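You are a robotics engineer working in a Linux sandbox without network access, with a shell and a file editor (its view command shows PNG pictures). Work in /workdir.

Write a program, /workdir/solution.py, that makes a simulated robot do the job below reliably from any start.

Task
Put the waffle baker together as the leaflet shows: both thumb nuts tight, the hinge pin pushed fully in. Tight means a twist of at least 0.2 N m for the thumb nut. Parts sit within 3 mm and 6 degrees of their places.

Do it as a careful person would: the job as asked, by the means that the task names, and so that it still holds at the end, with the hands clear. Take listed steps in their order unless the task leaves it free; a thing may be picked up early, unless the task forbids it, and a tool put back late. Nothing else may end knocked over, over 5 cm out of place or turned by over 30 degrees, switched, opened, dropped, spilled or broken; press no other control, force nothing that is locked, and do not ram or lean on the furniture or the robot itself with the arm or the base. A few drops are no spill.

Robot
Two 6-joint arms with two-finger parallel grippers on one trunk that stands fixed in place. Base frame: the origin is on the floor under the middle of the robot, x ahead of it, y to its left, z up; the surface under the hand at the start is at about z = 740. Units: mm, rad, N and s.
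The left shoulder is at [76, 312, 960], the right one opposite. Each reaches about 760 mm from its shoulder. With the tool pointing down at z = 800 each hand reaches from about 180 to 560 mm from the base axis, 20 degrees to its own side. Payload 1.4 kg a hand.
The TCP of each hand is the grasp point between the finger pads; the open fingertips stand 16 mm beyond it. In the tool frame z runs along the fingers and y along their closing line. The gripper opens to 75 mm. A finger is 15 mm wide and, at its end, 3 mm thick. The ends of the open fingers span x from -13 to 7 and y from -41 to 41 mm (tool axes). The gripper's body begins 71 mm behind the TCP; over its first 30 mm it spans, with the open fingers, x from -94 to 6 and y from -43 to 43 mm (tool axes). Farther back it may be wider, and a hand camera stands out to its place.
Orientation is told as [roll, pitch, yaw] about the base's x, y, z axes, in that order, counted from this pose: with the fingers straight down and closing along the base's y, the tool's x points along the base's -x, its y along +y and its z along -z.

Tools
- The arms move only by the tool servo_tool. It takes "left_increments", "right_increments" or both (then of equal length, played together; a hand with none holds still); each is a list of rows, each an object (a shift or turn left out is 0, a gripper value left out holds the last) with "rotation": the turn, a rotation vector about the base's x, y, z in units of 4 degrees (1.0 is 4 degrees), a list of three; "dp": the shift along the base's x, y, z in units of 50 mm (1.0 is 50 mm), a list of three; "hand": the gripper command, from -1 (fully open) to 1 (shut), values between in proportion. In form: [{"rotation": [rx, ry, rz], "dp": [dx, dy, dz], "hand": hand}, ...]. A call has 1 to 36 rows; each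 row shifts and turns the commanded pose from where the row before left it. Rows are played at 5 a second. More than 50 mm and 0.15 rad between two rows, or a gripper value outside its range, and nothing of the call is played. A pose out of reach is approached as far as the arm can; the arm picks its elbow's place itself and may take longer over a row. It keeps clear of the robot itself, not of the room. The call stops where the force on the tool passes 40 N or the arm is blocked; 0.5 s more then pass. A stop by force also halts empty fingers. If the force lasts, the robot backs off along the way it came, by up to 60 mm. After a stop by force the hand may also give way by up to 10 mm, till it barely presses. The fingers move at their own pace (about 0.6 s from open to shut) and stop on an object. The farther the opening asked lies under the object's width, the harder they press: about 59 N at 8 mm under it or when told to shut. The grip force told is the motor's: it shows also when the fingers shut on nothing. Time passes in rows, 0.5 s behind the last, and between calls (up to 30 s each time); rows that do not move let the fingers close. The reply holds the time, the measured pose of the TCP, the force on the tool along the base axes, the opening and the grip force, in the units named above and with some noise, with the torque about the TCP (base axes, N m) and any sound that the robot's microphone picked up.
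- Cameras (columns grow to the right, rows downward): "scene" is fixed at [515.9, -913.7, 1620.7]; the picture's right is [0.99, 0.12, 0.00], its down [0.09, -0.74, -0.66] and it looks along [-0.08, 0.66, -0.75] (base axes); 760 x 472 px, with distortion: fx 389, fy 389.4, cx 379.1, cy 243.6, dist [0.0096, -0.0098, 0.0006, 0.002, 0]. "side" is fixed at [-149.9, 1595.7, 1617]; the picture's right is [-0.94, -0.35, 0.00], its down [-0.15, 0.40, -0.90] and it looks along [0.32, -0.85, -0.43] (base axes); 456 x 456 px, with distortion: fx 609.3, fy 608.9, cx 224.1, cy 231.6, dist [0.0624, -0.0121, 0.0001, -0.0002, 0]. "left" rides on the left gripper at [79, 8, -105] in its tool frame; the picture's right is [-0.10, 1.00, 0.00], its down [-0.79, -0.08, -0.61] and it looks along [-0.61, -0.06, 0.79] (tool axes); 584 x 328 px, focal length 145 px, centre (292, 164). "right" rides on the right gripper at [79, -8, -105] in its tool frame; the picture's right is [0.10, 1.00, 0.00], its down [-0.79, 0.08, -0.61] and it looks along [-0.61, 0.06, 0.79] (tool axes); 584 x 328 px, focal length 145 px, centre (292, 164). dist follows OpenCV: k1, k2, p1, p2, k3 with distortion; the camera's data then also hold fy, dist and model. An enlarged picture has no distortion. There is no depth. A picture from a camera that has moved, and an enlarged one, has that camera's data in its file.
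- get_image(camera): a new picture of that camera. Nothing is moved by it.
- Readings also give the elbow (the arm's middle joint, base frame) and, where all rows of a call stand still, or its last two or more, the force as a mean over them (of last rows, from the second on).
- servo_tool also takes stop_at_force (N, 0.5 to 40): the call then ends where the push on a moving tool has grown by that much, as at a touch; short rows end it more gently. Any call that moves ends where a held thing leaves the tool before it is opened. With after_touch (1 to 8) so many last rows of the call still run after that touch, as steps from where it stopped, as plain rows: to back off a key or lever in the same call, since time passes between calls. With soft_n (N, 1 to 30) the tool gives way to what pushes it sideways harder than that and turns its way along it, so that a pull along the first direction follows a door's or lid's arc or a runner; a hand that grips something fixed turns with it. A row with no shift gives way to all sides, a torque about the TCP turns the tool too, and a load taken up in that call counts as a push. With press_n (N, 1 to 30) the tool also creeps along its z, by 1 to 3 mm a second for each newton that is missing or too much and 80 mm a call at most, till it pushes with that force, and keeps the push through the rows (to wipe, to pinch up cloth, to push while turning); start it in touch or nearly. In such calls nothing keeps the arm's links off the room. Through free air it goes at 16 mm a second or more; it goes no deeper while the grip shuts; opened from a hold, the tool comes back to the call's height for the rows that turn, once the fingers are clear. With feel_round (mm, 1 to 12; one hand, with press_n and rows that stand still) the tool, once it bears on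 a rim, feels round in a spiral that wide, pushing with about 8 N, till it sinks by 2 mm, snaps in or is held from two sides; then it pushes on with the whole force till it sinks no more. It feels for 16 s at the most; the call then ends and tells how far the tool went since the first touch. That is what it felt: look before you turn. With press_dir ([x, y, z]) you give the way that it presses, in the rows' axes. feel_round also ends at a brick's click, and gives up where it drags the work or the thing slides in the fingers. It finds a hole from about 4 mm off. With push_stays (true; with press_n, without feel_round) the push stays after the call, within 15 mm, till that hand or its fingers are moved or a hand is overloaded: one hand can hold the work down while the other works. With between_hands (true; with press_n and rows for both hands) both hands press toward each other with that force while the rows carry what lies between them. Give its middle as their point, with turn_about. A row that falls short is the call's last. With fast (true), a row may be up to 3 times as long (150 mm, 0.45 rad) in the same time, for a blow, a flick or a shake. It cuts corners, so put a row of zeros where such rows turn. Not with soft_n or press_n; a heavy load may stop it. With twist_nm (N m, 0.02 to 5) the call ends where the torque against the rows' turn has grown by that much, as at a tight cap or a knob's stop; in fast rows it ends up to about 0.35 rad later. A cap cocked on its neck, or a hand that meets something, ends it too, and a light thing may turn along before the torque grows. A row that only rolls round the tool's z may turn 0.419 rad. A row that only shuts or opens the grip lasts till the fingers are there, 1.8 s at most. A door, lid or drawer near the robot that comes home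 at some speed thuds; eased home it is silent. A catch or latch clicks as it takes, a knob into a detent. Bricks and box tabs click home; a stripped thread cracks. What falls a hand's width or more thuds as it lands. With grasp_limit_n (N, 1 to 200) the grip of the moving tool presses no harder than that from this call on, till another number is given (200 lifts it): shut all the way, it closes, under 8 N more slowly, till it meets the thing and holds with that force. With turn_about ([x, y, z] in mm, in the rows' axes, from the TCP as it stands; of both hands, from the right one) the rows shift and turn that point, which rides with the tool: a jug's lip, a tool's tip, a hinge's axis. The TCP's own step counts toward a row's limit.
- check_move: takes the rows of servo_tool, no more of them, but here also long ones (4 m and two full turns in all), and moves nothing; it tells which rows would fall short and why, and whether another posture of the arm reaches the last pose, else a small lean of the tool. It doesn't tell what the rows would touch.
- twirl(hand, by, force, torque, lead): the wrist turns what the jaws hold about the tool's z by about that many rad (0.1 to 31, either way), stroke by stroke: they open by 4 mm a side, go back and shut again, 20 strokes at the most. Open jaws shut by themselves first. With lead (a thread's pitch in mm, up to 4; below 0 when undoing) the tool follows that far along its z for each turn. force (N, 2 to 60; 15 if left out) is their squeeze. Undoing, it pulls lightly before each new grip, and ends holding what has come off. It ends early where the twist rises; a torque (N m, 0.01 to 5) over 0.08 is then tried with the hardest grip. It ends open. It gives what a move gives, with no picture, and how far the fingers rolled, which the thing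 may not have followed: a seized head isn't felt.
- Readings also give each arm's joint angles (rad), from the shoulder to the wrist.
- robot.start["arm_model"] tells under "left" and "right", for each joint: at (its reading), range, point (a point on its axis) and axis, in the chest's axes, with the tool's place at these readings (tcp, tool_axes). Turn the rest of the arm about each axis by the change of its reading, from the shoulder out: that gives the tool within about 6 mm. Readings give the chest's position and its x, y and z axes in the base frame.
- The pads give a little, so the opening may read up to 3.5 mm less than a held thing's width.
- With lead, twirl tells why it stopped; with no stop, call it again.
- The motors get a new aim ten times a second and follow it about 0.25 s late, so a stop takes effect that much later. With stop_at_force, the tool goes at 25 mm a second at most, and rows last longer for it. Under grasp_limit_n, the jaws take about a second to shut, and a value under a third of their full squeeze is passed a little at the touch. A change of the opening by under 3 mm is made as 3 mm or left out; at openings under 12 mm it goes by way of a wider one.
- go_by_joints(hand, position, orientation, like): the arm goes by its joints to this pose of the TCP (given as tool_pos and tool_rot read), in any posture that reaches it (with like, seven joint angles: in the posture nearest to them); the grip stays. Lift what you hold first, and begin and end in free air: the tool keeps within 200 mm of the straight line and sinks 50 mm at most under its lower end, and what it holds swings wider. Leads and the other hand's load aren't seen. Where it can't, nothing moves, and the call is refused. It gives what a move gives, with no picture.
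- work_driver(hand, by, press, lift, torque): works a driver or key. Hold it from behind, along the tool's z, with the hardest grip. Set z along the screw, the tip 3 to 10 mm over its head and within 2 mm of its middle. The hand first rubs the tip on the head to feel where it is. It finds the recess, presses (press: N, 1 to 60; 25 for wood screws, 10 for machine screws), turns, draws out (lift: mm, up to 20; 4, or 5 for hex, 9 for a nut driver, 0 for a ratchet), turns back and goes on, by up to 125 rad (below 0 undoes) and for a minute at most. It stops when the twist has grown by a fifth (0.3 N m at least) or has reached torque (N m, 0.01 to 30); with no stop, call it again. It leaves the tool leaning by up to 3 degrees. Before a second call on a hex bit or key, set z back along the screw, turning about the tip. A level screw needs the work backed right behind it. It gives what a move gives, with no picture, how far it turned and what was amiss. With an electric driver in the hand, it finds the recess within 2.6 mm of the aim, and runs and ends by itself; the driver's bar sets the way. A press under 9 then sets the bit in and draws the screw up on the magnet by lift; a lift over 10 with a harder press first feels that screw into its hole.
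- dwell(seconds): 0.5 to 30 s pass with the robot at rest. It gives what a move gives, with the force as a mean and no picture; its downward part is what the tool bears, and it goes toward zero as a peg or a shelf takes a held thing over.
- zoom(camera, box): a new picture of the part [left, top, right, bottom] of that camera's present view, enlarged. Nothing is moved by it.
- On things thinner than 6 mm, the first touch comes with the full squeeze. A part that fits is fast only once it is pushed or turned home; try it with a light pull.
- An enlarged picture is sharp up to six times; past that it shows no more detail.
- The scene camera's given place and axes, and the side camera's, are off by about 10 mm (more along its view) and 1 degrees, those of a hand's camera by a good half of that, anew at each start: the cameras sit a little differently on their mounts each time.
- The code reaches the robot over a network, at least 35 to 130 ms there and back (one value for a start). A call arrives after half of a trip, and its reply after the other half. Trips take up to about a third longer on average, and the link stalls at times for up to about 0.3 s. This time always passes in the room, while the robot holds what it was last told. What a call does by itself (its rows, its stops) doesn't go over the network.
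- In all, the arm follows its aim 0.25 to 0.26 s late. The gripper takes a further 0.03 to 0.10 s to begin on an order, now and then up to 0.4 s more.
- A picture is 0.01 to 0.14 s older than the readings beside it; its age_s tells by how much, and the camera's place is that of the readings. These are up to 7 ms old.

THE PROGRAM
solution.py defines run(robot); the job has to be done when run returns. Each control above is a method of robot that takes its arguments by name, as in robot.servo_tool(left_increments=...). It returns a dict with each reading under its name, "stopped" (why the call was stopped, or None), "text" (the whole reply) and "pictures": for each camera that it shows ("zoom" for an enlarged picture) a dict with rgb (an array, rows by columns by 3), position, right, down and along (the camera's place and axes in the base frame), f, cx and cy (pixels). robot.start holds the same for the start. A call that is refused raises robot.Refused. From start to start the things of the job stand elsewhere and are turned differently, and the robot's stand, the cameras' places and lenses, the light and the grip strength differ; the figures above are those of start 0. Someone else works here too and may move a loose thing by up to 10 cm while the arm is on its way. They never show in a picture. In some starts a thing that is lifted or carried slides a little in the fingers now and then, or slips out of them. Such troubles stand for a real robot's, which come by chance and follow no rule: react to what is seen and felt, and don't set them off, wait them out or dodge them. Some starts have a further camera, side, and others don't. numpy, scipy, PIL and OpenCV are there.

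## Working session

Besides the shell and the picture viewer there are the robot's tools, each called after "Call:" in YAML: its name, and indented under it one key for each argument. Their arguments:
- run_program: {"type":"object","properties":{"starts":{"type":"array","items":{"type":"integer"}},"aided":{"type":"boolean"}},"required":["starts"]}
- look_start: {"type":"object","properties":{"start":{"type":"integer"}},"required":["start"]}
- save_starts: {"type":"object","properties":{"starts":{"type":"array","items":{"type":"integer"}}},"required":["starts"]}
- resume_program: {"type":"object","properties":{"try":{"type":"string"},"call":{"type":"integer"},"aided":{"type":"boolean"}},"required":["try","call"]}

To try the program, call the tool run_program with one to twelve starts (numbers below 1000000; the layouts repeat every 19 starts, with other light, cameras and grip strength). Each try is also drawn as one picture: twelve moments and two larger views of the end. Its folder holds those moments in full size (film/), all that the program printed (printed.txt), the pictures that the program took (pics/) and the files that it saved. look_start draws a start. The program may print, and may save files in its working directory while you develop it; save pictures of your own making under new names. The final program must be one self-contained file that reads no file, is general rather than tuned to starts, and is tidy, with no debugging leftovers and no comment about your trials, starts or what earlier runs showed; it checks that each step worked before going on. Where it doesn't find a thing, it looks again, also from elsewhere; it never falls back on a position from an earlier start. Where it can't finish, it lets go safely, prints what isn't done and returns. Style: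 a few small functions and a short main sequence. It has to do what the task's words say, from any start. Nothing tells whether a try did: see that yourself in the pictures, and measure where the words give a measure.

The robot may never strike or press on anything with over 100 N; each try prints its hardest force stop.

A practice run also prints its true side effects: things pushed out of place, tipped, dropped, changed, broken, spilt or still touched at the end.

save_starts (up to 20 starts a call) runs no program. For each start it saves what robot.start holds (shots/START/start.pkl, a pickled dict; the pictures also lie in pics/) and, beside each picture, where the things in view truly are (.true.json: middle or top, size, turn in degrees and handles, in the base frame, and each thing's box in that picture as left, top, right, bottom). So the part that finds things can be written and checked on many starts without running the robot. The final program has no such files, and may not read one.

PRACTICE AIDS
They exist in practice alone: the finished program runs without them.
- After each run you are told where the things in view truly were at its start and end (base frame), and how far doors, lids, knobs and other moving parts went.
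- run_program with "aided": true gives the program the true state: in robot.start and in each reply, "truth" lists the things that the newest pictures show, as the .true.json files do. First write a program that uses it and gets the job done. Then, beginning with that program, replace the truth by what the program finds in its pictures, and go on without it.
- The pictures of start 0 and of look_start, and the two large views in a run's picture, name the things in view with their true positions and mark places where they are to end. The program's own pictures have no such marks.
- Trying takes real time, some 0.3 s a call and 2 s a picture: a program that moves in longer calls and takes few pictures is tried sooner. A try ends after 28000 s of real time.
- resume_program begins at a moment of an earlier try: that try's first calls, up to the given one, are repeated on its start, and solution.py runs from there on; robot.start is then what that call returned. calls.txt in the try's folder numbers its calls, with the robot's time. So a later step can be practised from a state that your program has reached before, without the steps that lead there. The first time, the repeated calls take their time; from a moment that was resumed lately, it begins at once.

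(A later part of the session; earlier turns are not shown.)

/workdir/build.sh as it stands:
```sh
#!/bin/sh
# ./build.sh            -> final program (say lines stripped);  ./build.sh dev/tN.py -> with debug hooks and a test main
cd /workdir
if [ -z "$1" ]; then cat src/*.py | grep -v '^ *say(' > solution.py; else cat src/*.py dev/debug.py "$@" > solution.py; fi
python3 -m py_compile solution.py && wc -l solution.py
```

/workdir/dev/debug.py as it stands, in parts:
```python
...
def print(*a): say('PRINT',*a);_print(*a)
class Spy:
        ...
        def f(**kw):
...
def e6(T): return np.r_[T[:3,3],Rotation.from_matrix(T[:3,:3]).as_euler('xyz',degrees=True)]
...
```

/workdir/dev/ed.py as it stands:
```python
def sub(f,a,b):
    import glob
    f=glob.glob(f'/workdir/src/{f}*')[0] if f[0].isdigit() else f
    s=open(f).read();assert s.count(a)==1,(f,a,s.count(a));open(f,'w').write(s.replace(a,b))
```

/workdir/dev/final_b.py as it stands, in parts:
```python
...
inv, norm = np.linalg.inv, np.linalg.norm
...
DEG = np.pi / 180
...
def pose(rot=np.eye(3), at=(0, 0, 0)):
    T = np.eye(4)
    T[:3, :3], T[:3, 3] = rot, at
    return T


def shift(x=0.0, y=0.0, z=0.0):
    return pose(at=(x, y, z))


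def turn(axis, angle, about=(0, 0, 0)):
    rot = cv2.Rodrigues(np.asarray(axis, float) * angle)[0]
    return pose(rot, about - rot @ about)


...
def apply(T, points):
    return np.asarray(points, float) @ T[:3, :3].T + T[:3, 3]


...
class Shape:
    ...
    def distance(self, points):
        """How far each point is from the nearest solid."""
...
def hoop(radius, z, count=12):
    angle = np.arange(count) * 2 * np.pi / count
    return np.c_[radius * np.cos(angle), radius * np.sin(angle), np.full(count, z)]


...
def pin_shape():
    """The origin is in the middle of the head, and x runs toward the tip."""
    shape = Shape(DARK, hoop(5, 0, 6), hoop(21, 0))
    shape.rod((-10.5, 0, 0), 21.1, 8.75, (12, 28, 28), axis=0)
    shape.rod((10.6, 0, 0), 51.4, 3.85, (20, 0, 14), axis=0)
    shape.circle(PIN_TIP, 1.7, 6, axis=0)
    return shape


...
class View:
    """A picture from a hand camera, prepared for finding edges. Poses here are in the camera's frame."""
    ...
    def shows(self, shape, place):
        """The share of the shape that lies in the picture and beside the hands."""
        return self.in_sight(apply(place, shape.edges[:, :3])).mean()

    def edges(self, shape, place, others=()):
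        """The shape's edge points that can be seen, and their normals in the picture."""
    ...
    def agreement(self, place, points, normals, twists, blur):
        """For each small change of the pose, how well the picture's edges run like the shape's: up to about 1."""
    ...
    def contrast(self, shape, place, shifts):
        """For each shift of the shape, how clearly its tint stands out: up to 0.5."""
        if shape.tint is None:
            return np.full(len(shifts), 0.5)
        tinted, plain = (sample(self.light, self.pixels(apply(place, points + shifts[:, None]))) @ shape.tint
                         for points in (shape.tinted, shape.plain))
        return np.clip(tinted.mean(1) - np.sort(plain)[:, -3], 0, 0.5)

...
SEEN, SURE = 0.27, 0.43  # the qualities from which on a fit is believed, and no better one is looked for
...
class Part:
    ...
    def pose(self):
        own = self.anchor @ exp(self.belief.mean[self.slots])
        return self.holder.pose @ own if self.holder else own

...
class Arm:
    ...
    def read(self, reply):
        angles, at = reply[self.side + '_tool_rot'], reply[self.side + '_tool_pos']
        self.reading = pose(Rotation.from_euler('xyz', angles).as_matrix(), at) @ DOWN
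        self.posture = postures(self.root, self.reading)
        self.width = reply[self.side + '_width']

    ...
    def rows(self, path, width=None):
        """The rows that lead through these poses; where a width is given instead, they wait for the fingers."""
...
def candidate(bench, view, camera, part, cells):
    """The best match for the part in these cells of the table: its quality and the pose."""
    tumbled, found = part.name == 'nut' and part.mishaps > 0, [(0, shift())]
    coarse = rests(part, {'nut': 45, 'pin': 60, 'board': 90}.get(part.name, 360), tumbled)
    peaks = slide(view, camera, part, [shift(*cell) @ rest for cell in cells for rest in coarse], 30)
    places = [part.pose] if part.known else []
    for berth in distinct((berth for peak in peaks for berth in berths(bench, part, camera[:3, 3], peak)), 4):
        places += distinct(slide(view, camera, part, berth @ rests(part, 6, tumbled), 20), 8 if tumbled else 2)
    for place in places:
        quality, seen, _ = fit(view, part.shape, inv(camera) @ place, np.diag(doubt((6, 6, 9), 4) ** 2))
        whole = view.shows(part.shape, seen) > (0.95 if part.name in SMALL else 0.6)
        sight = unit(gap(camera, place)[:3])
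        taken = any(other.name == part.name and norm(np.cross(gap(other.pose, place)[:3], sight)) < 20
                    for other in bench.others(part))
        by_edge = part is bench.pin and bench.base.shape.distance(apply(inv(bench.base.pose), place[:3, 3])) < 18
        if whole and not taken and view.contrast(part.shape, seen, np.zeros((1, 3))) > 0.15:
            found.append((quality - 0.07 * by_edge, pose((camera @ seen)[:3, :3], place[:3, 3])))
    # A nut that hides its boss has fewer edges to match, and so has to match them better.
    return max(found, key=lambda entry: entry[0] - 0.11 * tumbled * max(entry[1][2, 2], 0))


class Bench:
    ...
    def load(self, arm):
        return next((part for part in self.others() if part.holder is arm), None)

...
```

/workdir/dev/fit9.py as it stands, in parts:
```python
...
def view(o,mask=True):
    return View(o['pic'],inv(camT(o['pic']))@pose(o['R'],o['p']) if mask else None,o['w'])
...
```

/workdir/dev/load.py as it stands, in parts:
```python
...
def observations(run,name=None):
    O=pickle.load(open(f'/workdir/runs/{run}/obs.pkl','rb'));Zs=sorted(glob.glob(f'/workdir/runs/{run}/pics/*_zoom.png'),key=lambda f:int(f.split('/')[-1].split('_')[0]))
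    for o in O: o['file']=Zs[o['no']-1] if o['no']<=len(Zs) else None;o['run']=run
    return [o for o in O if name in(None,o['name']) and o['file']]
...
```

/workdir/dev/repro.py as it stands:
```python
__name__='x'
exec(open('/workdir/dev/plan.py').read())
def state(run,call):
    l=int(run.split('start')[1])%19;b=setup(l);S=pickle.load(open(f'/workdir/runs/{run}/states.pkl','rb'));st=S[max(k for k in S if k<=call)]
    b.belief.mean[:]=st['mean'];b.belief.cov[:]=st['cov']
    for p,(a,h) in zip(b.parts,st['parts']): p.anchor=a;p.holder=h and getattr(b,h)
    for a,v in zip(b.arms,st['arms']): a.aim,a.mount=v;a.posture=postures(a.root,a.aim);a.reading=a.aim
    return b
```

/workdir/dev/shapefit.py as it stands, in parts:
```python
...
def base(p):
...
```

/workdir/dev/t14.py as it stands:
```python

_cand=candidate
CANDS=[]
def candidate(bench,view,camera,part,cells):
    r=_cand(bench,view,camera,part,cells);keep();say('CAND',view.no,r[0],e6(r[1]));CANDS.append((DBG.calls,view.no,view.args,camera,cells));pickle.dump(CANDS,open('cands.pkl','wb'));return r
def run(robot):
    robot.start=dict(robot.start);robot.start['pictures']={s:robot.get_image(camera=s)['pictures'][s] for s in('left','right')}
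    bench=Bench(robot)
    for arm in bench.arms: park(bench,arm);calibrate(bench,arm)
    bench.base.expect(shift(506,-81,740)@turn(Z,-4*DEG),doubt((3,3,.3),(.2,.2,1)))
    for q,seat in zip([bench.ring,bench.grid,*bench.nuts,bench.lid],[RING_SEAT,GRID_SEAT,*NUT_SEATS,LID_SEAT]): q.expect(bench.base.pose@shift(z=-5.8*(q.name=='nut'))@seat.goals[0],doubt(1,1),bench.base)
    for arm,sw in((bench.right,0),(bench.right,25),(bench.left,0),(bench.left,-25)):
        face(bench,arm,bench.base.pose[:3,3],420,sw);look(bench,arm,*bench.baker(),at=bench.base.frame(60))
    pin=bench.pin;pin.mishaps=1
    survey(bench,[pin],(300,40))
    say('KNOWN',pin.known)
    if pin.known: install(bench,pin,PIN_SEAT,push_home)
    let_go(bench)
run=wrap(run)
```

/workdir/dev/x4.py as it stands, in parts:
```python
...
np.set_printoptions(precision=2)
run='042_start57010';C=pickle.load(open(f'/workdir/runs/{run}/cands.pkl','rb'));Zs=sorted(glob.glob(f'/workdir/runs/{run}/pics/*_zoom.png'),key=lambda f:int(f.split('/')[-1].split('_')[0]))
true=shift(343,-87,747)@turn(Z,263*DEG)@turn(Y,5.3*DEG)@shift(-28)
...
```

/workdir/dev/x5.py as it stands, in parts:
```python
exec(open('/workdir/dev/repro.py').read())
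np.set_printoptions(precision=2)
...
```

View /workdir/v/m.png

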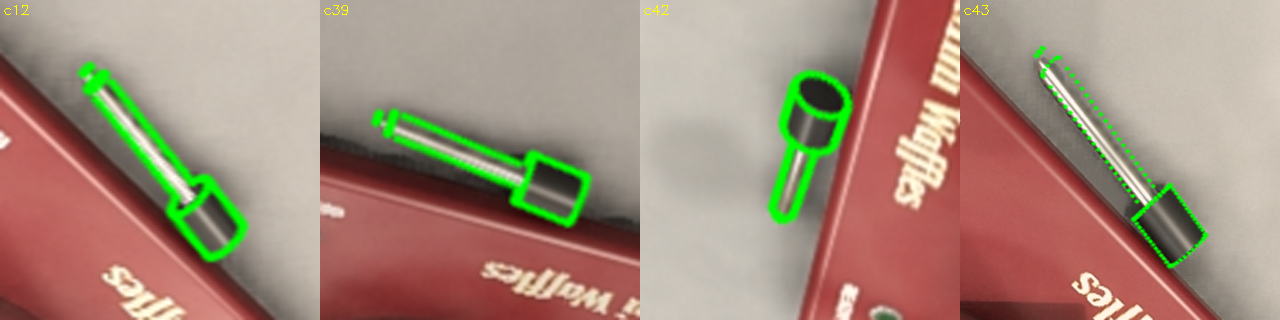

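```bash
cd /workdir && cat > /tmp/e.py <<'EOF'
exec(open('/workdir/dev/ed.py').read())
sub('60','''        by_edge = part is bench.pin and bench.base.shape.distance(apply(inv(bench.base.pose), place[:3, 3])) < 18
        if whole and not taken and view.contrast(part.shape, seen, np.zeros((1, 3))) > 0.15:
            found.append((quality - 0.07 * by_edge, pose((camera @ seen)[:3, :3], place[:3, 3])))
''','''        if whole and not taken and stands_out(view, part, seen):
            found.append((quality, pose((camera @ seen)[:3, :3], place[:3, 3])))
''')
sub('60','''def candidate(bench''','''def stands_out(view, part, seen):
    """Whether a match has the part's tint. The pin matches any long edge too, but then also when slid along it."""
    here, *slid = view.agreement(seen, *view.edges(part.shape, seen), np.outer((0, -25, 25), np.eye(6)[0]), 0)
    return view.contrast(part.shape, seen, np.zeros((1, 3))) > 0.15 and not (part.name == 'pin' and sum(slid) > here)


def candidate(bench''')
sub('20','hoop(5, 0, 6), hoop(21, 0))','hoop(5, 0, 6), hoop(21, 0, 8))')
EOF
python3 /tmp/e.py; cat > dev/x6.py <<'EOF'
# stands_out features on every accepted pin observation lying loose in older runs
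exec(open('/workdir/dev/repro.py').read())
np.set_printoptions(precision=2)
sh=pin_shape();old=pin_shape();old.plain=hoop(21,0);rows=[]
for d in sorted(glob.glob('/workdir/runs/03[458]_*')+glob.glob('/workdir/runs/040_*')):
    if not os.path.exists(d+'/obs.pkl'): continue
    O=pickle.load(open(d+'/obs.pkl','rb'));Zs=sorted(glob.glob(d+'/pics/*_zoom.png'),key=lambda f:int(f.split('/')[-1].split('_')[0]))
    for o in [o for o in O if o['name']=='pin' and not o['held'] and o['q']>SEEN][:2]:
        v=View(dict(o['args'][0],rgb=cv2.imread(Zs[o['no']-1])[:,:,::-1]),o['args'][1]);T=o['T']
        a=v.agreement(T,*v.edges(sh,T),np.outer((0,-25,25),np.eye(6)[0]),0)
        rows.append((d[-14:],o['no'],o['q'],*a,(a[1]+a[2])/a[0],v.contrast(sh,T,np.zeros((1,3)))[0],v.contrast(old,T,np.zeros((1,3)))[0]))
rows.sort(key=lambda r:-r[6])
for r in rows[:10]: print(r[0],r[1],np.array(r[2:]))
A=np.array([r[2:] for r in rows]);print(len(A),np.percentile(A,[0,5,50,95,100],axis=0))
EOF
sed -i '1a import os' dev/x6.py; time python3 dev/x6.py; cat > dev/x7.py <<'EOF'
exec(open('/workdir/dev/repro.py').read())
np.set_printoptions(precision=2)
run='042_start57010';C=pickle.load(open(f'/workdir/runs/{run}/cands.pkl','rb'))
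true=shift(343,-87,747)@turn(Z,263*DEG)@turn(Y,5.3*DEG)@shift(-28);print(e6(true))
for call,no,args,cam,cells in C:
    v=View(*args);b=state(run,call);p=b.pin;p.mishaps=1;p.anchor=None
    r=candidate(b,v,cam,p,cells);s=v.shows(p.shape,inv(cam)@true)
    if s>.5 or r[0]>.25: print(no,'shows',round(s,2),'->',round(r[0],2),e6(r[1]))
EOF
time python3 dev/x7.py
```

```text
/040_start3818 10 [0.33 0.34 0.19 0.11 0.86 0.5  0.5 ]
/038_start1901 10 [0.33 0.35 0.16 0.11 0.77 0.5  0.5 ]
/040_start3811 18 [0.32 0.33 0.13 0.06 0.59 0.5  0.5 ]
ns/034_start61 10 [0.38 0.4  0.07 0.15 0.55 0.42 0.37]
/040_start3804 15 [0.32 0.35 0.09 0.09 0.51 0.39 0.29]
/040_start3804 10 [0.36 0.38 0.07 0.12 0.51 0.37 0.34]
/040_start3806 10 [0.46 0.48 0.09 0.15 0.5  0.5  0.38]
/038_start1902 13 [0.45 0.48 0.08 0.16 0.49 0.5  0.5 ]
ns/034_start62 13 [0.38 0.41 0.1  0.1  0.49 0.5  0.45]
/040_start3809 12 [0.42 0.43 0.09 0.12 0.48 0.5  0.5 ]
72 [[ 0.3   0.31 -0.03 -0.02  0.02  0.28  0.06]
 [ 0.32  0.34 -0.    0.03  0.08  0.39  0.3 ]
 [ 0.38  0.4   0.07  0.07  0.36  0.5   0.5 ]
 [ 0.46  0.5   0.13  0.13  0.53  0.5   0.5 ]
 [ 0.54  0.64  0.19  0.16  0.86  0.5   0.5 ]]
[346, -59, 750, 0, 5, -97]
10 shows 0.77 -> 0.36 [348, -38, 750, -1, 8, -99]
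12 shows 1.0 -> 0.23 [415, -205, 750, 0, 6, 172]
15 shows 0.77 -> 0.33 [348, -55, 750, 0, 2, 79]
20 shows 1.0 -> 0 [0, 0, 0, 0, 0, 0]
21 shows 0.56 -> 0 [0, 0, 0, 0, 0, 0]
37 shows 0.1 -> 0.28 [358, 20, 750, 0, 2, -97]
39 shows 1.0 -> 0.17 [360, -58, 750, 0, 4, -74]
42 shows 1.0 -> 0.36 [352, -55, 750, 0, 5, -103]
43 shows 1.0 -> 0.25 [360, -57, 750, 1, 6, -99]
48 shows 1.0 -> 0.26 [350, -112, 750, 0, 6, -97]
57 shows 0.0 -> 0.34 [178, 525, 750, 0, -1, -96]
60 shows 0.0 -> 0.28 [785, -328, 750, 0, 8, -17]
62 shows 0.0 -> 0.27 [378, 520, 750, 0, 0, -12]
real	0m2.775s
user	0m2.469s
sys	0m0.117s

real	1m17.390s
user	2m11.956s
sys	0m1.782s
```

```bash
cd /workdir && ./build.sh dev/t14.py && cat src/50_arm.py | sed -n '95,135p'
```

```text
1584 solution.py
            step /= count
            rows += [{'dp': (step[:3] / 50).tolist(), 'rotation': (step[3:] / (4 * DEG)).tolist()}] * count
        if width is not None:
            rows[0] = dict(rows[0], hand=1 - 2 * width / 75)
        return rows

    def play(self, path, width=None, **options):
        """Like all moves, it tells whether it was cut short."""
        rows = self.rows(path, width)
        for first in range(0, len(rows), 36):
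            self.reply = self.robot.servo_tool(**{self.side + '_increments': rows[first:first + 36]}, **options)
            before = self.posture
            self.read(self.reply)
            self.unsettle(norm(self.posture - before) / 2)
            if self.reply['stopped'] or 'short by' in self.reply['text']:
                self.aim, self.stops = self.reading, self.stops + 1
                return True
        self.stops = 0
        return False

    def grip(self, width):
        self.play([width])

    def glide(self, *targets, pace=12, **options):
        """Straight moves from the present aim, at this many mm a row."""
        path = []
        for start, end in zip((self.commanded, *targets), targets):
            way = gap(start, end)
            count = int(max(norm(way[:3]), 250 * norm(way[3:])) / pace) + 1
            path += [moved(start, way * (i + 1) / count) for i in range(count)]
        return self.play(path, **options)

    def nudge(self, step, **options):
        return self.glide(moved(self.commanded, step), **options)

    def settle(self, target, within=0.8):
        """Goes to a pose in free air, and makes up for what the soft joints leave."""
        for gain in (1, 0.7, 0.7):
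            left = gap(self.pose, target)
            if max(norm(left[:3]), 100 * norm(left[3:])) > within and self.nudge(gain * left):
                raise Trouble(f'the {self.side} hand was stopped')
```

Call:
resume_program:
  try: "041_start57010"
  call: 610

```text
start 57010: the program ran to its end; ended at 1388 s after 114 calls; force stops 0; side effects: none; picture: runs/043_start57010/film.png
truly, at the start (base frame, mm): waffle baker base middle [490.0, -80.0, 784.0], turned -94.0 degrees; drip ring middle [492.0, 148.0, 750.0], turned -96.0 degrees; waffle grid middle [384.0, -556.0, 749.0], turned -29.0 degrees; waffle baker lid middle [461.0, -330.0, 770.0], turned -79.0 degrees; hinge pin middle [401.0, 420.0, 753.0], turned 11.0 degrees; thumb nut middle [289.0, 97.0, 749.0], turned 177.0 degrees; thumb nut middle [644.0, 124.0, 749.0], turned -162.0 degrees; small parts board middle [432.0, 360.0, 748.0], turned -106.0 degrees; letter l tile middle [347.0, -787.0, 775.0], turned -95.0 degrees; letter f tile middle [417.0, -793.0, 775.0], turned -95.0 degrees; letter l tile middle [342.0, -843.0, 775.0], turned -95.0 degrees; letter a tile middle [487.0, -800.0, 775.0], turned -95.0 degrees; letter h tile middle [412.0, -849.0, 775.0], turned -95.0 degrees
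truly, at the end (base frame, mm): waffle baker base middle [490.0, -80.0, 784.0], turned -94.0 degrees; drip ring middle [506.0, -80.0, 772.0], turned -145.0 degrees; waffle grid middle [506.0, -81.0, 799.0], turned 86.0 degrees; waffle baker lid middle [521.0, -82.0, 833.0], turned -94.0 degrees; hinge pin middle [602.0, -98.0, 817.0], turned -94.0 degrees; thumb nut middle [499.0, -181.0, 809.0], turned 126.0 degrees; thumb nut middle [513.0, 19.0, 809.0], turned 137.0 degrees; small parts board middle [432.0, 360.0, 748.0], turned -106.0 degrees; letter l tile middle [347.0, -787.0, 775.0], turned -95.0 degrees; letter f tile middle [417.0, -793.0, 775.0], turned -95.0 degrees
Mishap: the pin has slipped.
```

```bash
cd /workdir && grep -E 'CAND|pin|KNOWN|ROUTE|GRIP|DOWN|PRINT|STAGE|SITS' runs/043_start57010/log.txt | cut -c1-150 | head -60
```

```text
c21 CAND 9 0.16 [380 35 749.6 0.2 3.1 -117.6]
c23 CAND 10 0.29 [357.5 -42.5 749.6 -0.1 3.2 76.8]
c23 o10 l pin q0.31 n124 inn [-9.4 -2.3 -4.3 0 -7.6 3.6] at [-159.8 20.7 7.6 -0.1 -2.4 83.8] 
c26 CAND 11 0.32 [364 -37.3 749.6 1 12.4 -96]
c26 o11 r pin q0.35 n123 inn [-1.2 -4.6 1.1 0 8.3 0.2] at [-157.4 35 10 0.3 13.6 -91.6] 
c26 KNOWN True
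c26 ROUTE pin right [-0.5 -7.2 12.5 -31.6 17.2 169.7]
c28 o12 r pin WIDE q0.39 n100 inn [19.4 0.3 9.8 -0.2 -0.7 2.4] at [-157.2 15.3 14 0.7 13 -89.1] 
c32 o13 r pin q0.43 n119 inn [0 -1.3 0.9 0 0.1 -0.4] at [-157.8 15.5 14.4 0.7 13.1 -89.3] 
c35 DOWN [0.4 2.6 -3.2 -0.6 0.5 0] [-5.2 -0.5 7.9]
c36 GRIP 15.70 [0.6 0.7 -2.8 -0.3 0.5 0.2] [-1.8 -1.3 4.1]
c38 o14 r pin* q0.24 n100 inn [-1.2 5.3 2.9 0.1 0.7 0.1] at [-168.3 17.3 33 0.3 13.3 -89.1] 
c38 PRINT Mishap: the pin has slipped.
c40 o15 r pin* WIDE q0.45 n86 inn [2.6 -1.6 0.8 0 -11.7 -6.7] at [-249.5 47.8 34.7 -0.8 -6.3 118.1] 
c46 o16 r pin q0.51 n125 inn [-1.1 -4.2 11.9 0 -0.5 0.4] at [-251.5 44.2 17.6 -0.1 5.1 124.6] 
c51 CAND 18 0.35 [266.9 -18.8 749.6 -0.2 7.2 123.6]
c51 o18 r pin q0.35 n123 inn [-0.4 1.1 6.1 0 2.3 -0.5] at [-250.5 44.1 13.6 -0.2 7.7 127.7] 
c53 CAND 19 0.36 [266.2 -19 754.5 -0.2 7.1 122.6]
c53 o19 r pin WIDE q0.41 n124 inn [0 0.8 1.3 0.1 0.4 -3.6] at [-251.3 43.9 14.3 -0.6 8 124.1] 
c53 ROUTE pin right [-7.1 0 10.9 0 -20 0]
c55 o20 r pin q0.40 n116 inn [-1.3 -1.2 -1.1 0 -0.1 0.4] at [-250.7 44.7 13.3 -0.6 7.9 124.3] 
c59 o21 r pin q0.39 n113 inn [0.1 -0.2 0.5 -0.1 -0.1 0.2] at [-250.6 44.8 13.4 -0.6 7.8 124.4] 
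c63 DOWN [0.2 0.5 -0.9 -0.2 0.2 0] [-0.3 -0.2 0.8]
c64 GRIP 15.50 [0.2 0.5 -0.5 -0.2 0.2 0.1] [-0.7 0.4 1.1]
c66 o22 r pin* q0.63 n65 inn [0 0.6 -0.2 0 -2.4 -0.3] at [-251.7 43.9 37.3 -0.4 5.5 124.2] 
c68 o23 r pin* q0.54 n65 inn [0.2 0 -0.3 0 -0.1 -0.1] at [97.8 -114.4 81 -20 0.1 89.9] 
c72 o26 r pin* q0.57 n65 inn [0.3 0 -0.3 0 -0.1 0] at [97.5 -118.4 76.6 -19.8 -0.3 89.8] 
c73 o27 l pin* q0.44 n72 inn [4.9 3.2 3.2 0 -0.1 0.1] at [97.5 -118 76.4 -19.8 -0.3 89.8] 
c75 o28 r pin* q0.54 n65 inn [-0.4 0 0.3 0 -0.1 0.1] at [96.9 -97.7 77 -19.7 -0.6 90.3] 
c76 o29 l pin* q0.11 n34 inn [-0.5 -1.2 -0.7 -0.1 -0.3 0.2] at [96.9 -97.8 77.1 -19.7 -0.6 90.3] 
c78 o30 r pin* q0.54 n65 inn [-0.4 0 0.2 0 -0.1 0] at [97 -94.4 77.6 -19.9 -0.1 90] 
c79 o31 l pin* q0.15 n50 inn [7.1 5.7 5.9 0 0.3 -0.3] at [97 -94.5 77.6 -20 -0.1 90] 
c81 o32 r pin* q0.52 n63 inn [-0.4 -0.1 0.2 0 0 0.1] at [97.7 -92.4 78 -20 -0.1 90.1] 
c82 o33 l pin* q0.15 n32 inn [1.1 0.5 0.5 0 0.3 0.5] at [97.7 -92.5 78.1 -20 -0.1 90.1] 
c84 o34 r pin* q0.48 n48 inn [-0.1 0 -0.1 0 0.4 -0.1] at [97.4 -78.7 78.5 -20.1 0.7 89.6] 
c85 o35 l pin* q0.00 n9 inn [0 0 0 0 0 0] at [97.4 -78.8 78.5 -20.1 0.7 89.6] 
c87 o36 r pin* q0.45 n38 inn [-0.2 0.1 0.2 0 0.2 0.1] at [97.2 -67.9 78.4 -20.2 0.4 89.8] 
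c88 o37 l pin* q0.00 n4 inn [0 0 0 0 0 0] at [97.2 -67.9 78.5 -20.2 0.4 89.8] 
c90 o38 r pin* q0.52 n26 inn [-0.1 0 0.1 0 0.2 0.1] at [97 -54.3 78.7 -19.9 0.1 89.7] 
c91 o39 l pin* q0.00 n11 inn [0 0 0 0 0 0] at [97 -54.3 78.7 -19.9 0.1 89.7] 
c93 o40 r pin* q0.54 n22 inn [-0.2 0 0.2 0 0.1 0.1] at [97.4 -39.4 78.6 -20.1 0.1 89.8] 
c94 o41 l pin* q0.00 n8 inn [0 0 0 0 0 0] at [97.4 -39.5 78.6 -20.1 0.1 89.8] 
c96 o42 r pin* q0.53 n22 inn [-0.2 0 0.2 0 -0.1 0.3] at [97.3 -39.3 78.8 -20.2 0.4 89.6] 
c97 o43 l pin* q0.00 n8 inn [0 0 0 0 0 0] at [97.3 -39.3 78.8 -20.2 0.4 89.6] 
c99 o44 r pin* q0.53 n22 inn [0 0 0 0 0.1 0.2] at [97.4 -39 78.7 -20.1 0.7 89.8] 
c100 o45 l pin* q0.00 n7 inn [0 0 0 0 0 0] at [97.4 -39 78.7 -20.1 0.7 89.8] 
c103 o46 r pin q0.51 n68 inn [-0.3 3.4 1.2 0 0.1 -0.1] at [96.8 -39.4 79.5 -20.6 0.9 89.7] 
c104 o47 l pin q0.00 n8 inn [0 0 0 0 0 0] at [96.7 -39.4 79.4 -20.6 0.9 89.7] 
c104 SITS pin 1.52 1.19
c107 o48 r pin q0.59 n67 inn [-1.3 -0.2 -0.6 0 -0.8 0.2] at [97.1 -38.6 78.3 -20.6 0.6 90] 
c113 o49 r pin q0.47 n68 inn [0.5 1.9 1.7 0 0.5 -0.2] at [97.1 -37.9 78.3 0 0 90] 
```

```bash
cd /workdir && ./build.sh && cp solution.py dev/final_c.py && rm -rf dev/src_run044 && cp -r src dev/src_run044 && grep -nE 'say\(|DBG|pickle|open\(|truth' solution.py; awk 'length>120' solution.py | wc -l; python3 -m pyflakes solution.py 2>&1 | head; head -40 solution.py
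```

```text
1474 solution.py
0
python3.13: No module named pyflakes
"""Assembles the waffle baker: drip ring, grid, two thumb nuts, lid, hinge pin.

Edge models of the parts are fitted to enlarged pictures from the hand cameras. One Kalman filter holds the
poses of the parts and the errors of the arms, so every look also calibrates the arm that took it.
Poses are 4 x 4 matrices; lengths are in mm, and angles in rad unless they are called degrees.
"""
import itertools

import cv2
import numpy as np
from scipy.spatial.distance import cdist
from scipy.spatial.transform import Rotation

inv, norm = np.linalg.inv, np.linalg.norm
X, Y, Z = np.eye(3)
DEG = np.pi / 180
TABLE = 740.0


class Trouble(Exception):
    """A step has not worked."""


# ---------------------------------------------------------------- poses

def unit(v):
    return v / np.maximum(norm(v, axis=-1, keepdims=True), 1e-9)


def pose(rot=np.eye(3), at=(0, 0, 0)):
    T = np.eye(4)
    T[:3, :3], T[:3, 3] = rot, at
    return T


def shift(x=0.0, y=0.0, z=0.0):
    return pose(at=(x, y, z))


def turn(axis, angle, about=(0, 0, 0)):
```

Call:
run_program:
  starts: [76001,76004,76005,76009,76010,76011,76014,76018,76002,76008,76013,76016]

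```text
start 76001: the program ran to its end; ended at 1018 s after 574 calls; force stops 0; side effects: none; picture: runs/044_start76001/film.png
truly, at the start (base frame, mm): waffle baker base middle [562.0, 92.0, 784.0], turned -84.0 degrees; drip ring middle [468.0, 320.0, 750.0], turned -81.0 degrees; waffle grid middle [576.0, -355.0, 749.0], turned 23.0 degrees; waffle baker lid middle [521.0, -133.0, 770.0], turned 91.0 degrees; hinge pin middle [534.0, 486.0, 747.0], turned 115.0 degrees; thumb nut middle [451.0, 492.0, 757.0], turned -172.0 degrees; thumb nut middle [299.0, 570.0, 749.0], turned 100.0 degrees; small parts board middle [401.0, 502.0, 748.0], turned -86.0 degrees; letter l tile middle [493.0, -645.0, 775.0], turned -86.0 degrees; letter f tile middle [563.0, -639.0, 775.0], turned -86.0 degrees; letter l tile middle [498.0, -701.0, 775.0], turned -86.0 degrees; letter h tile middle [567.0, -695.0, 775.0], turned -86.0 degrees
truly, at the end (base frame, mm): waffle baker base middle [562.0, 92.0, 784.0], turned -84.0 degrees; drip ring middle [578.0, 93.0, 772.0], turned 14.0 degrees; waffle grid middle [578.0, 93.0, 799.0], turned -84.0 degrees; waffle baker lid middle [594.0, 96.0, 833.0], turned -84.0 degrees; hinge pin middle [675.0, 95.0, 817.0], turned -85.0 degrees; thumb nut middle [589.0, -5.0, 809.0], turned 175.0 degrees; thumb nut middle [567.0, 194.0, 809.0], turned 90.0 degrees; small parts board middle [401.0, 502.0, 748.0], turned -86.0 degrees; letter l tile middle [493.0, -645.0, 775.0], turned -86.0 degrees; letter f tile middle [563.0, -639.0, 775.0], turned -86.0 degrees; letter l tile middle [498.0, -701.0, 775.0], turned -86.0 degrees; letter h tile middle [567.0, -695.0, 775.0], turned -86.0 degrees; letter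 a tile middle [633.0, -634.0, 775.0], turned -86.0 degrees; letter m tile middle [502.0, -756.0, 775.0], turned -86.0 degrees; tile holder middle [567.0, -695.0, 749.0], turned -86.0 degrees
Mishap: the ring is not where it was.
Mishap: the fingers have missed the grid.
The waffle baker is together.

start 76004: the program ran to its end; ended at 910 s after 518 calls; force stops 0; side effects: none; picture: runs/044_start76004/film.png
truly, at the start (base frame, mm): waffle baker base middle [534.0, 9.0, 784.0], turned -91.0 degrees; drip ring middle [386.0, 254.0, 750.0], turned -8.0 degrees; waffle grid middle [451.0, -433.0, 749.0], turned -110.0 degrees; waffle baker lid middle [415.0, -207.0, 770.0], turned -91.0 degrees; hinge pin middle [430.0, 487.0, 747.0], turned 96.0 degrees; thumb nut middle [341.0, 506.0, 749.0], turned 21.0 degrees; thumb nut middle [351.0, 383.0, 749.0], turned -165.0 degrees; letter l tile middle [397.0, -704.0, 775.0], turned -92.0 degrees; small parts board middle [496.0, 492.0, 748.0], turned -95.0 degrees; letter f tile middle [467.0, -706.0, 775.0], turned -92.0 degrees; letter l tile middle [396.0, -760.0, 775.0], turned -92.0 degrees; letter a tile middle [537.0, -709.0, 775.0], turned -92.0 degrees; letter h tile middle [466.0, -762.0, 775.0], turned -92.0 degrees; tile holder middle [466.0, -762.0, 749.0], turned -92.0 degrees
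truly, at the end (base frame, mm): waffle baker base middle [534.0, 9.0, 784.0], turned -91.0 degrees; drip ring middle [549.0, 8.0, 772.0], turned -129.0 degrees; waffle grid middle [551.0, 9.0, 799.0], turned -91.0 degrees; waffle baker lid middle [567.0, 9.0, 833.0], turned -91.0 degrees; hinge pin middle [647.0, -3.0, 817.0], turned -91.0 degrees; thumb nut middle [552.0, 109.0, 809.0], turned 17.0 degrees; thumb nut middle [548.0, -91.0, 809.0], turned 84.0 degrees; small parts board middle [496.0, 492.0, 748.0], turned -95.0 degrees; letter l tile middle [397.0, -704.0, 775.0], turned -92.0 degrees; letter f tile middle [467.0, -706.0, 775.0], turned -92.0 degrees; letter l tile middle [396.0, -760.0, 775.0], turned -92.0 degrees; letter a tile middle [537.0, -709.0, 775.0], turned -92.0 degrees; letter h tile middle [466.0, -762.0, 775.0], turned -92.0 degrees
The waffle baker is together.

start 76005: the program ran to its end; ended at 918 s after 507 calls; force stops 0; side effects: none; picture: runs/044_start76005/film.png
truly, at the start (base frame, mm): waffle baker base middle [507.0, -148.0, 784.0], turned -97.0 degrees; drip ring middle [532.0, 79.0, 750.0], turned -99.0 degrees; waffle grid middle [363.0, -572.0, 749.0], turned -169.0 degrees; waffle baker lid middle [478.0, -359.0, 770.0], turned -97.0 degrees; hinge pin middle [601.0, 252.0, 747.0], turned -92.0 degrees; thumb nut middle [320.0, 114.0, 749.0], turned 23.0 degrees; thumb nut middle [347.0, 181.0, 749.0], turned 8.0 degrees; small parts board middle [504.0, 290.0, 748.0], turned -96.0 degrees; letter l tile middle [356.0, -855.0, 775.0], turned -96.0 degrees
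truly, at the end (base frame, mm): waffle baker base middle [507.0, -148.0, 784.0], turned -97.0 degrees; drip ring middle [524.0, -151.0, 772.0], turned -138.0 degrees; waffle grid middle [524.0, -149.0, 799.0], turned -97.0 degrees; waffle baker lid middle [539.0, -151.0, 833.0], turned -97.0 degrees; hinge pin middle [618.0, -171.0, 817.0], turned -98.0 degrees; thumb nut middle [511.0, -249.0, 809.0], turned -150.0 degrees; thumb nut middle [535.0, -50.0, 809.0], turned -23.0 degrees; small parts board middle [504.0, 290.0, 748.0], turned -96.0 degrees
Mishap: stopped in row 9 (right hand): the held thing left the tool.
The waffle baker is together.

start 76009: the program ran to its end; ended at 977 s after 554 calls; force stops 0; side effects: none; picture: runs/044_start76009/film.png
truly, at the start (base frame, mm): waffle baker base middle [507.0, -142.0, 784.0], turned -105.0 degrees; drip ring middle [511.0, 97.0, 750.0], turned -96.0 degrees; waffle grid middle [504.0, -613.0, 749.0], turned 171.0 degrees; waffle baker lid middle [418.0, -377.0, 770.0], turned -92.0 degrees; hinge pin middle [517.0, 337.0, 747.0], turned -34.0 degrees; thumb nut middle [649.0, 171.0, 749.0], turned -88.0 degrees; thumb nut middle [274.0, 53.0, 749.0], turned -130.0 degrees; small parts board middle [433.0, 320.0, 748.0], turned -91.0 degrees
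truly, at the end (base frame, mm): waffle baker base middle [507.0, -142.0, 784.0], turned -105.0 degrees; drip ring middle [523.0, -146.0, 772.0], turned -142.0 degrees; waffle grid middle [522.0, -145.0, 799.0], turned -105.0 degrees; waffle baker lid middle [538.0, -151.0, 833.0], turned -104.0 degrees; hinge pin middle [614.0, -181.0, 817.0], turned -105.0 degrees; thumb nut middle [548.0, -50.0, 809.0], turned -133.0 degrees; thumb nut middle [497.0, -243.0, 809.0], turned 176.0 degrees; small parts board middle [432.0, 320.0, 748.0], turned -91.0 degrees
Mishap: stopped in row 1 (right hand): the held thing left the tool.
The waffle baker is together.

start 76010: the program ran to its end; ended at 874 s after 507 calls; force stops 0; side effects: none; picture: runs/044_start76010/film.png
truly, at the start (base frame, mm): waffle baker base middle [490.0, -80.0, 784.0], turned -94.0 degrees; drip ring middle [492.0, 148.0, 750.0], turned -96.0 degrees; waffle grid middle [384.0, -556.0, 749.0], turned -29.0 degrees; waffle baker lid middle [461.0, -330.0, 770.0], turned -79.0 degrees; hinge pin middle [401.0, 420.0, 753.0], turned 11.0 degrees; thumb nut middle [289.0, 97.0, 749.0], turned 177.0 degrees; thumb nut middle [644.0, 124.0, 749.0], turned -162.0 degrees; small parts board middle [432.0, 360.0, 748.0], turned -106.0 degrees
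truly, at the end (base frame, mm): waffle baker base middle [490.0, -80.0, 784.0], turned -94.0 degrees; drip ring middle [506.0, -81.0, 772.0], turned -102.0 degrees; waffle grid middle [506.0, -80.0, 799.0], turned 86.0 degrees; waffle baker lid middle [522.0, -82.0, 833.0], turned -94.0 degrees; hinge pin middle [601.0, -98.0, 817.0], turned -96.0 degrees; thumb nut middle [498.0, -181.0, 809.0], turned 109.0 degrees; thumb nut middle [513.0, 18.0, 809.0], turned 138.0 degrees; small parts board middle [432.0, 360.0, 748.0], turned -106.0 degrees; letter l tile middle [347.0, -787.0, 775.0], turned -95.0 degrees; letter f tile middle [417.0, -793.0, 775.0], turned -95.0 degrees
Mishap: the ring is not where it was.
The waffle baker is together.

start 76011: the program ran to its end; ended at 959 s after 535 calls; force stops 0; side effects: none; picture: runs/044_start76011/film.png
truly, at the start (base frame, mm): waffle baker base middle [503.0, 35.0, 784.0], turned -89.0 degrees; drip ring middle [421.0, 274.0, 750.0], turned -78.0 degrees; waffle grid middle [452.0, -448.0, 749.0], turned 72.0 degrees; waffle baker lid middle [486.0, -211.0, 770.0], turned -88.0 degrees; hinge pin middle [266.0, 541.0, 747.0], turned -42.0 degrees; thumb nut middle [363.0, 554.0, 757.0], turned -105.0 degrees; thumb nut middle [624.0, 502.0, 749.0], turned -80.0 degrees; small parts board middle [358.0, 488.0, 748.0], turned -84.0 degrees; letter l tile middle [443.0, -675.0, 775.0], turned -89.0 degrees; letter f tile middle [513.0, -674.0, 775.0], turned -89.0 degrees; letter l tile middle [443.0, -731.0, 775.0], turned -89.0 degrees; letter h tile middle [513.0, -730.0, 775.0], turned -89.0 degrees; letter a tile middle [583.0, -673.0, 775.0], turned -89.0 degrees;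 tile holder middle [513.0, -730.0, 749.0], turned -89.0 degrees; letter m tile middle [444.0, -787.0, 775.0], turned -89.0 degrees
truly, at the end (base frame, mm): waffle baker base middle [503.0, 35.0, 784.0], turned -89.0 degrees; drip ring middle [520.0, 35.0, 772.0], turned -21.0 degrees; waffle grid middle [520.0, 35.0, 799.0], turned 91.0 degrees; waffle baker lid middle [536.0, 36.0, 833.0], turned -89.0 degrees; hinge pin middle [616.0, 27.0, 817.0], turned -89.0 degrees; thumb nut middle [517.0, 135.0, 809.0], turned 178.0 degrees; thumb nut middle [521.0, -65.0, 809.0], turned -156.0 degrees; small parts board middle [358.0, 488.0, 748.0], turned -84.0 degrees; letter l tile middle [443.0, -675.0, 775.0], turned -89.0 degrees; letter f tile middle [513.0, -674.0, 775.0], turned -89.0 degrees; letter l tile middle [443.0, -731.0, 775.0], turned -89.0 degrees; letter h tile middle [513.0, -730.0, 775.0], turned -89.0 degrees; letter a tile middle [583.0, -673.0, 775.0], turned -89.0 degrees; letter m tile middle [444.0, -787.0, 775.0], turned -89.0 degrees
Mishap: stopped in row 6 (left hand): the held thing left the tool.
Mishap: the nut is not where it was.
Mishap: the lid has slipped.
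The waffle baker is together.

start 76014: the program ran to its end; ended at 917 s after 524 calls; force stops 0; side effects: none; picture: runs/044_start76014/film.png
truly, at the start (base frame, mm): waffle baker base middle [578.0, 28.0, 784.0], turned -84.0 degrees; drip ring middle [589.0, 276.0, 750.0], turned -179.0 degrees; waffle grid middle [527.0, -441.0, 749.0], turned -13.0 degrees; waffle baker lid middle [511.0, -210.0, 770.0], turned -95.0 degrees; hinge pin middle [369.0, 399.0, 747.0], turned 165.0 degrees; thumb nut middle [367.0, 321.0, 749.0], turned 180.0 degrees; thumb nut middle [240.0, 462.0, 749.0], turned 169.0 degrees; small parts board middle [464.0, 459.0, 748.0], turned -86.0 degrees; letter l tile middle [511.0, -695.0, 775.0], turned -86.0 degrees
truly, at the end (base frame, mm): waffle baker base middle [578.0, 28.0, 784.0], turned -84.0 degrees; drip ring middle [595.0, 31.0, 772.0], turned 171.0 degrees; waffle grid middle [595.0, 31.0, 799.0], turned 96.0 degrees; waffle baker lid middle [611.0, 33.0, 833.0], turned -84.0 degrees; hinge pin middle [692.0, 31.0, 817.0], turned -84.0 degrees; thumb nut middle [605.0, -69.0, 809.0], turned 140.0 degrees; thumb nut middle [583.0, 130.0, 809.0], turned 6.0 degrees; small parts board middle [464.0, 459.0, 748.0], turned -86.0 degrees; letter l tile middle [511.0, -695.0, 775.0], turned -86.0 degrees
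The waffle baker is together.

start 76018: the program ran to its end; ended at 951 s after 527 calls; force stops 0; side effects: none; picture: runs/044_start76018/film.png
truly, at the start (base frame, mm): waffle baker base middle [508.0, -19.0, 784.0], turned -86.0 degrees; drip ring middle [434.0, 203.0, 750.0], turned -85.0 degrees; waffle grid middle [532.0, -507.0, 749.0], turned -56.0 degrees; waffle baker lid middle [442.0, -260.0, 770.0], turned -79.0 degrees; hinge pin middle [290.0, 219.0, 747.0], turned 70.0 degrees; thumb nut middle [286.0, 121.0, 749.0], turned 35.0 degrees; thumb nut middle [560.0, 363.0, 749.0], turned -104.0 degrees; small parts board middle [393.0, 394.0, 748.0], turned -85.0 degrees
truly, at the end (base frame, mm): waffle baker base middle [508.0, -20.0, 784.0], turned -86.0 degrees; drip ring middle [524.0, -18.0, 772.0], turned -78.0 degrees; waffle grid middle [525.0, -17.0, 799.0], turned -86.0 degrees; waffle baker lid middle [541.0, -17.0, 833.0], turned -85.0 degrees; hinge pin middle [622.0, -21.0, 817.0], turned -86.0 degrees; thumb nut middle [531.0, -118.0, 809.0], turned -25.0 degrees; thumb nut middle [516.0, 81.0, 809.0], turned -163.0 degrees; small parts board middle [393.0, 394.0, 748.0], turned -85.0 degrees; letter l tile middle [462.0, -759.0, 775.0], turned -85.0 degrees
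Mishap: the ring is not where it was.
Mishap: stopped in row 5 (right hand): the held thing left the tool.
The waffle baker is together.

start 76002: the program ran to its end; ended at 889 s after 487 calls; force stops 0; side effects: none; picture: runs/044_start76002/film.png
truly, at the start (base frame, mm): waffle baker base middle [501.0, 76.0, 784.0], turned -89.0 degrees; drip ring middle [471.0, 313.0, 750.0], turned -89.0 degrees; waffle grid middle [666.0, -379.0, 749.0], turned 93.0 degrees; waffle baker lid middle [547.0, -153.0, 770.0], turned -93.0 degrees; hinge pin middle [430.0, 504.0, 755.0], turned -82.0 degrees; thumb nut middle [199.0, 314.0, 749.0], turned -15.0 degrees; thumb nut middle [593.0, 228.0, 749.0], turned -3.0 degrees; letter l tile middle [438.0, -650.0, 775.0], turned -89.0 degrees; small parts board middle [449.0, 503.0, 748.0], turned -98.0 degrees; letter f tile middle [508.0, -648.0, 775.0], turned -89.0 degrees; letter l tile middle [439.0, -706.0, 775.0], turned -89.0 degrees; letter h tile middle [509.0, -704.0, 775.0], turned -89.0 degrees; letter a tile middle [578.0, -647.0, 775.0], turned -89.0 degrees; letter m tile middle [440.0, -762.0, 775.0], turned -89.0 degrees; tile holder middle [509.0, -704.0, 749.0], turned -89.0 degrees; letter i tile middle [510.0, -760.0, 775.0], turned -89.0 degrees
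truly, at the end (base frame, mm): waffle baker base middle [501.0, 76.0, 784.0], turned -89.0 degrees; drip ring middle [517.0, 77.0, 772.0], turned -148.0 degrees; waffle grid middle [518.0, 76.0, 799.0], turned 91.0 degrees; waffle baker lid middle [534.0, 77.0, 833.0], turned -89.0 degrees; hinge pin middle [614.0, 68.0, 817.0], turned -89.0 degrees; thumb nut middle [514.0, 176.0, 809.0], turned 162.0 degrees; thumb nut middle [519.0, -24.0, 809.0], turned -20.0 degrees; small parts board middle [448.0, 503.0, 748.0], turned -98.0 degrees; letter l tile middle [438.0, -650.0, 775.0], turned -89.0 degrees; letter f tile middle [508.0, -648.0, 775.0], turned -89.0 degrees; letter l tile middle [439.0, -706.0, 775.0], turned -89.0 degrees; letter h tile middle [509.0, -704.0, 775.0], turned -89.0 degrees; letter a tile middle [578.0, -647.0, 775.0], turned -89.0 degrees; letter m tile middle [440.0, -762.0, 775.0], turned -89.0 degrees; tile holder middle [509.0, -704.0, 749.0], turned -89.0 degrees; letter e tile middle [579.0, -703.0, 775.0], turned -89.0 degrees
The waffle baker is together.

start 76008: the program ran to its end; ended at 924 s after 510 calls; force stops 0; side effects: none; picture: runs/044_start76008/film.png
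truly, at the start (base frame, mm): waffle baker base middle [527.0, 68.0, 784.0], turned -95.0 degrees; drip ring middle [520.0, 316.0, 750.0], turned -96.0 degrees; waffle grid middle [577.0, -454.0, 749.0], turned -166.0 degrees; waffle baker lid middle [434.0, -173.0, 770.0], turned -76.0 degrees; hinge pin middle [436.0, 527.0, 747.0], turned -111.0 degrees; thumb nut middle [675.0, 468.0, 749.0], turned 106.0 degrees; thumb nut middle [301.0, 439.0, 749.0], turned 167.0 degrees; small parts board middle [531.0, 506.0, 748.0], turned -97.0 degrees
truly, at the end (base frame, mm): waffle baker base middle [527.0, 68.0, 784.0], turned -95.0 degrees; drip ring middle [543.0, 67.0, 772.0], turned -102.0 degrees; waffle grid middle [544.0, 68.0, 799.0], turned -95.0 degrees; waffle baker lid middle [559.0, 66.0, 833.0], turned -95.0 degrees; hinge pin middle [638.0, 48.0, 817.0], turned -97.0 degrees; thumb nut middle [552.0, 167.0, 809.0], turned 42.0 degrees; thumb nut middle [534.0, -33.0, 809.0], turned 148.0 degrees; letter l tile middle [375.0, -639.0, 775.0], turned -97.0 degrees; letter f tile middle [444.0, -647.0, 775.0], turned -97.0 degrees; letter l tile middle [368.0, -695.0, 775.0], turned -97.0 degrees; small parts board middle [531.0, 506.0, 748.0], turned -97.0 degrees; letter h tile middle [438.0, -703.0, 775.0], turned -97.0 degrees; letter a tile middle [514.0, -655.0, 775.0], turned -97.0 degrees; tile holder middle [438.0, -703.0, 749.0], turned -97.0 degrees; letter m tile middle [362.0, -750.0, 775.0], turned -97.0 degrees; letter e tile middle [507.0, -711.0, 775.0], turned -97.0 degrees
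The waffle baker is together.

start 76013: the program ran to its end; ended at 945 s after 521 calls; force stops 0; side effects: none; picture: runs/044_start76013/film.png
truly, at the start (base frame, mm): waffle baker base middle [540.0, 107.0, 784.0], turned -81.0 degrees; drip ring middle [370.0, 328.0, 750.0], turned -170.0 degrees; waffle grid middle [559.0, -398.0, 749.0], turned 131.0 degrees; waffle baker lid middle [537.0, -123.0, 770.0], turned 102.0 degrees; hinge pin middle [303.0, 590.0, 747.0], turned -28.0 degrees; thumb nut middle [288.0, 461.0, 749.0], turned 143.0 degrees; thumb nut middle [656.0, 590.0, 749.0], turned -18.0 degrees; small parts board middle [423.0, 526.0, 748.0], turned -84.0 degrees; letter l tile middle [519.0, -625.0, 775.0], turned -84.0 degrees; letter f tile middle [588.0, -618.0, 775.0], turned -84.0 degrees; letter l tile middle [525.0, -681.0, 775.0], turned -84.0 degrees
truly, at the end (base frame, mm): waffle baker base middle [540.0, 107.0, 784.0], turned -81.0 degrees; drip ring middle [556.0, 110.0, 772.0], turned 77.0 degrees; waffle grid middle [555.0, 109.0, 799.0], turned -82.0 degrees; waffle baker lid middle [570.0, 112.0, 833.0], turned -82.0 degrees; hinge pin middle [653.0, 114.0, 817.0], turned -83.0 degrees; thumb nut middle [570.0, 11.0, 809.0], turned -7.0 degrees; thumb nut middle [540.0, 209.0, 809.0], turned -65.0 degrees; small parts board middle [423.0, 526.0, 748.0], turned -84.0 degrees; letter l tile middle [519.0, -625.0, 775.0], turned -84.0 degrees; letter l tile middle [525.0, -681.0, 775.0], turned -84.0 degrees; letter f tile middle [588.0, -618.0, 775.0], turned -84.0 degrees; letter h tile middle [594.0, -673.0, 775.0], turned -84.0 degrees; letter m tile middle [531.0, -736.0, 775.0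], turned -84.0 degrees
The waffle baker is together.

start 76016: the program ran to its end; ended at 966 s after 553 calls; force stops 0; side effects: none; picture: runs/044_start76016/film.png
truly, at the start (base frame, mm): waffle baker base middle [567.0, 96.0, 784.0], turned -90.0 degrees; drip ring middle [504.0, 326.0, 750.0], turned -88.0 degrees; waffle grid middle [575.0, -422.0, 749.0], turned -63.0 degrees; waffle baker lid middle [525.0, -146.0, 770.0], turned -83.0 degrees; hinge pin middle [331.0, 579.0, 747.0], turned 70.0 degrees; thumb nut middle [664.0, 328.0, 749.0], turned 88.0 degrees; thumb nut middle [389.0, 464.0, 757.0], turned -94.0 degrees; small parts board middle [383.0, 523.0, 748.0], turned -114.0 degrees; letter l tile middle [512.0, -638.0, 775.0], turned -88.0 degrees; letter l tile middle [514.0, -694.0, 775.0], turned -88.0 degrees; letter f tile middle [582.0, -636.0, 775.0], turned -88.0 degrees
truly, at the end (base frame, mm): waffle baker base middle [567.0, 96.0, 784.0], turned -90.0 degrees; drip ring middle [584.0, 95.0, 772.0], turned -133.0 degrees; waffle grid middle [584.0, 96.0, 799.0], turned 90.0 degrees; waffle baker lid middle [600.0, 96.0, 833.0], turned -90.0 degrees; hinge pin middle [680.0, 86.0, 817.0], turned -91.0 degrees; thumb nut middle [583.0, -4.0, 809.0], turned 29.0 degrees; thumb nut middle [583.0, 196.0, 809.0], turned 162.0 degrees; small parts board middle [383.0, 523.0, 748.0], turned -114.0 degrees; letter l tile middle [512.0, -638.0, 775.0], turned -88.0 degrees; letter l tile middle [514.0, -694.0, 775.0], turned -88.0 degrees; letter f tile middle [582.0, -636.0, 775.0], turned -88.0 degrees; letter h tile middle [584.0, -692.0, 775.0], turned -88.0 degrees; letter m tile middle [516.0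, -750.0, 775.0], turned -88.0 degrees
The waffle baker is together.
```

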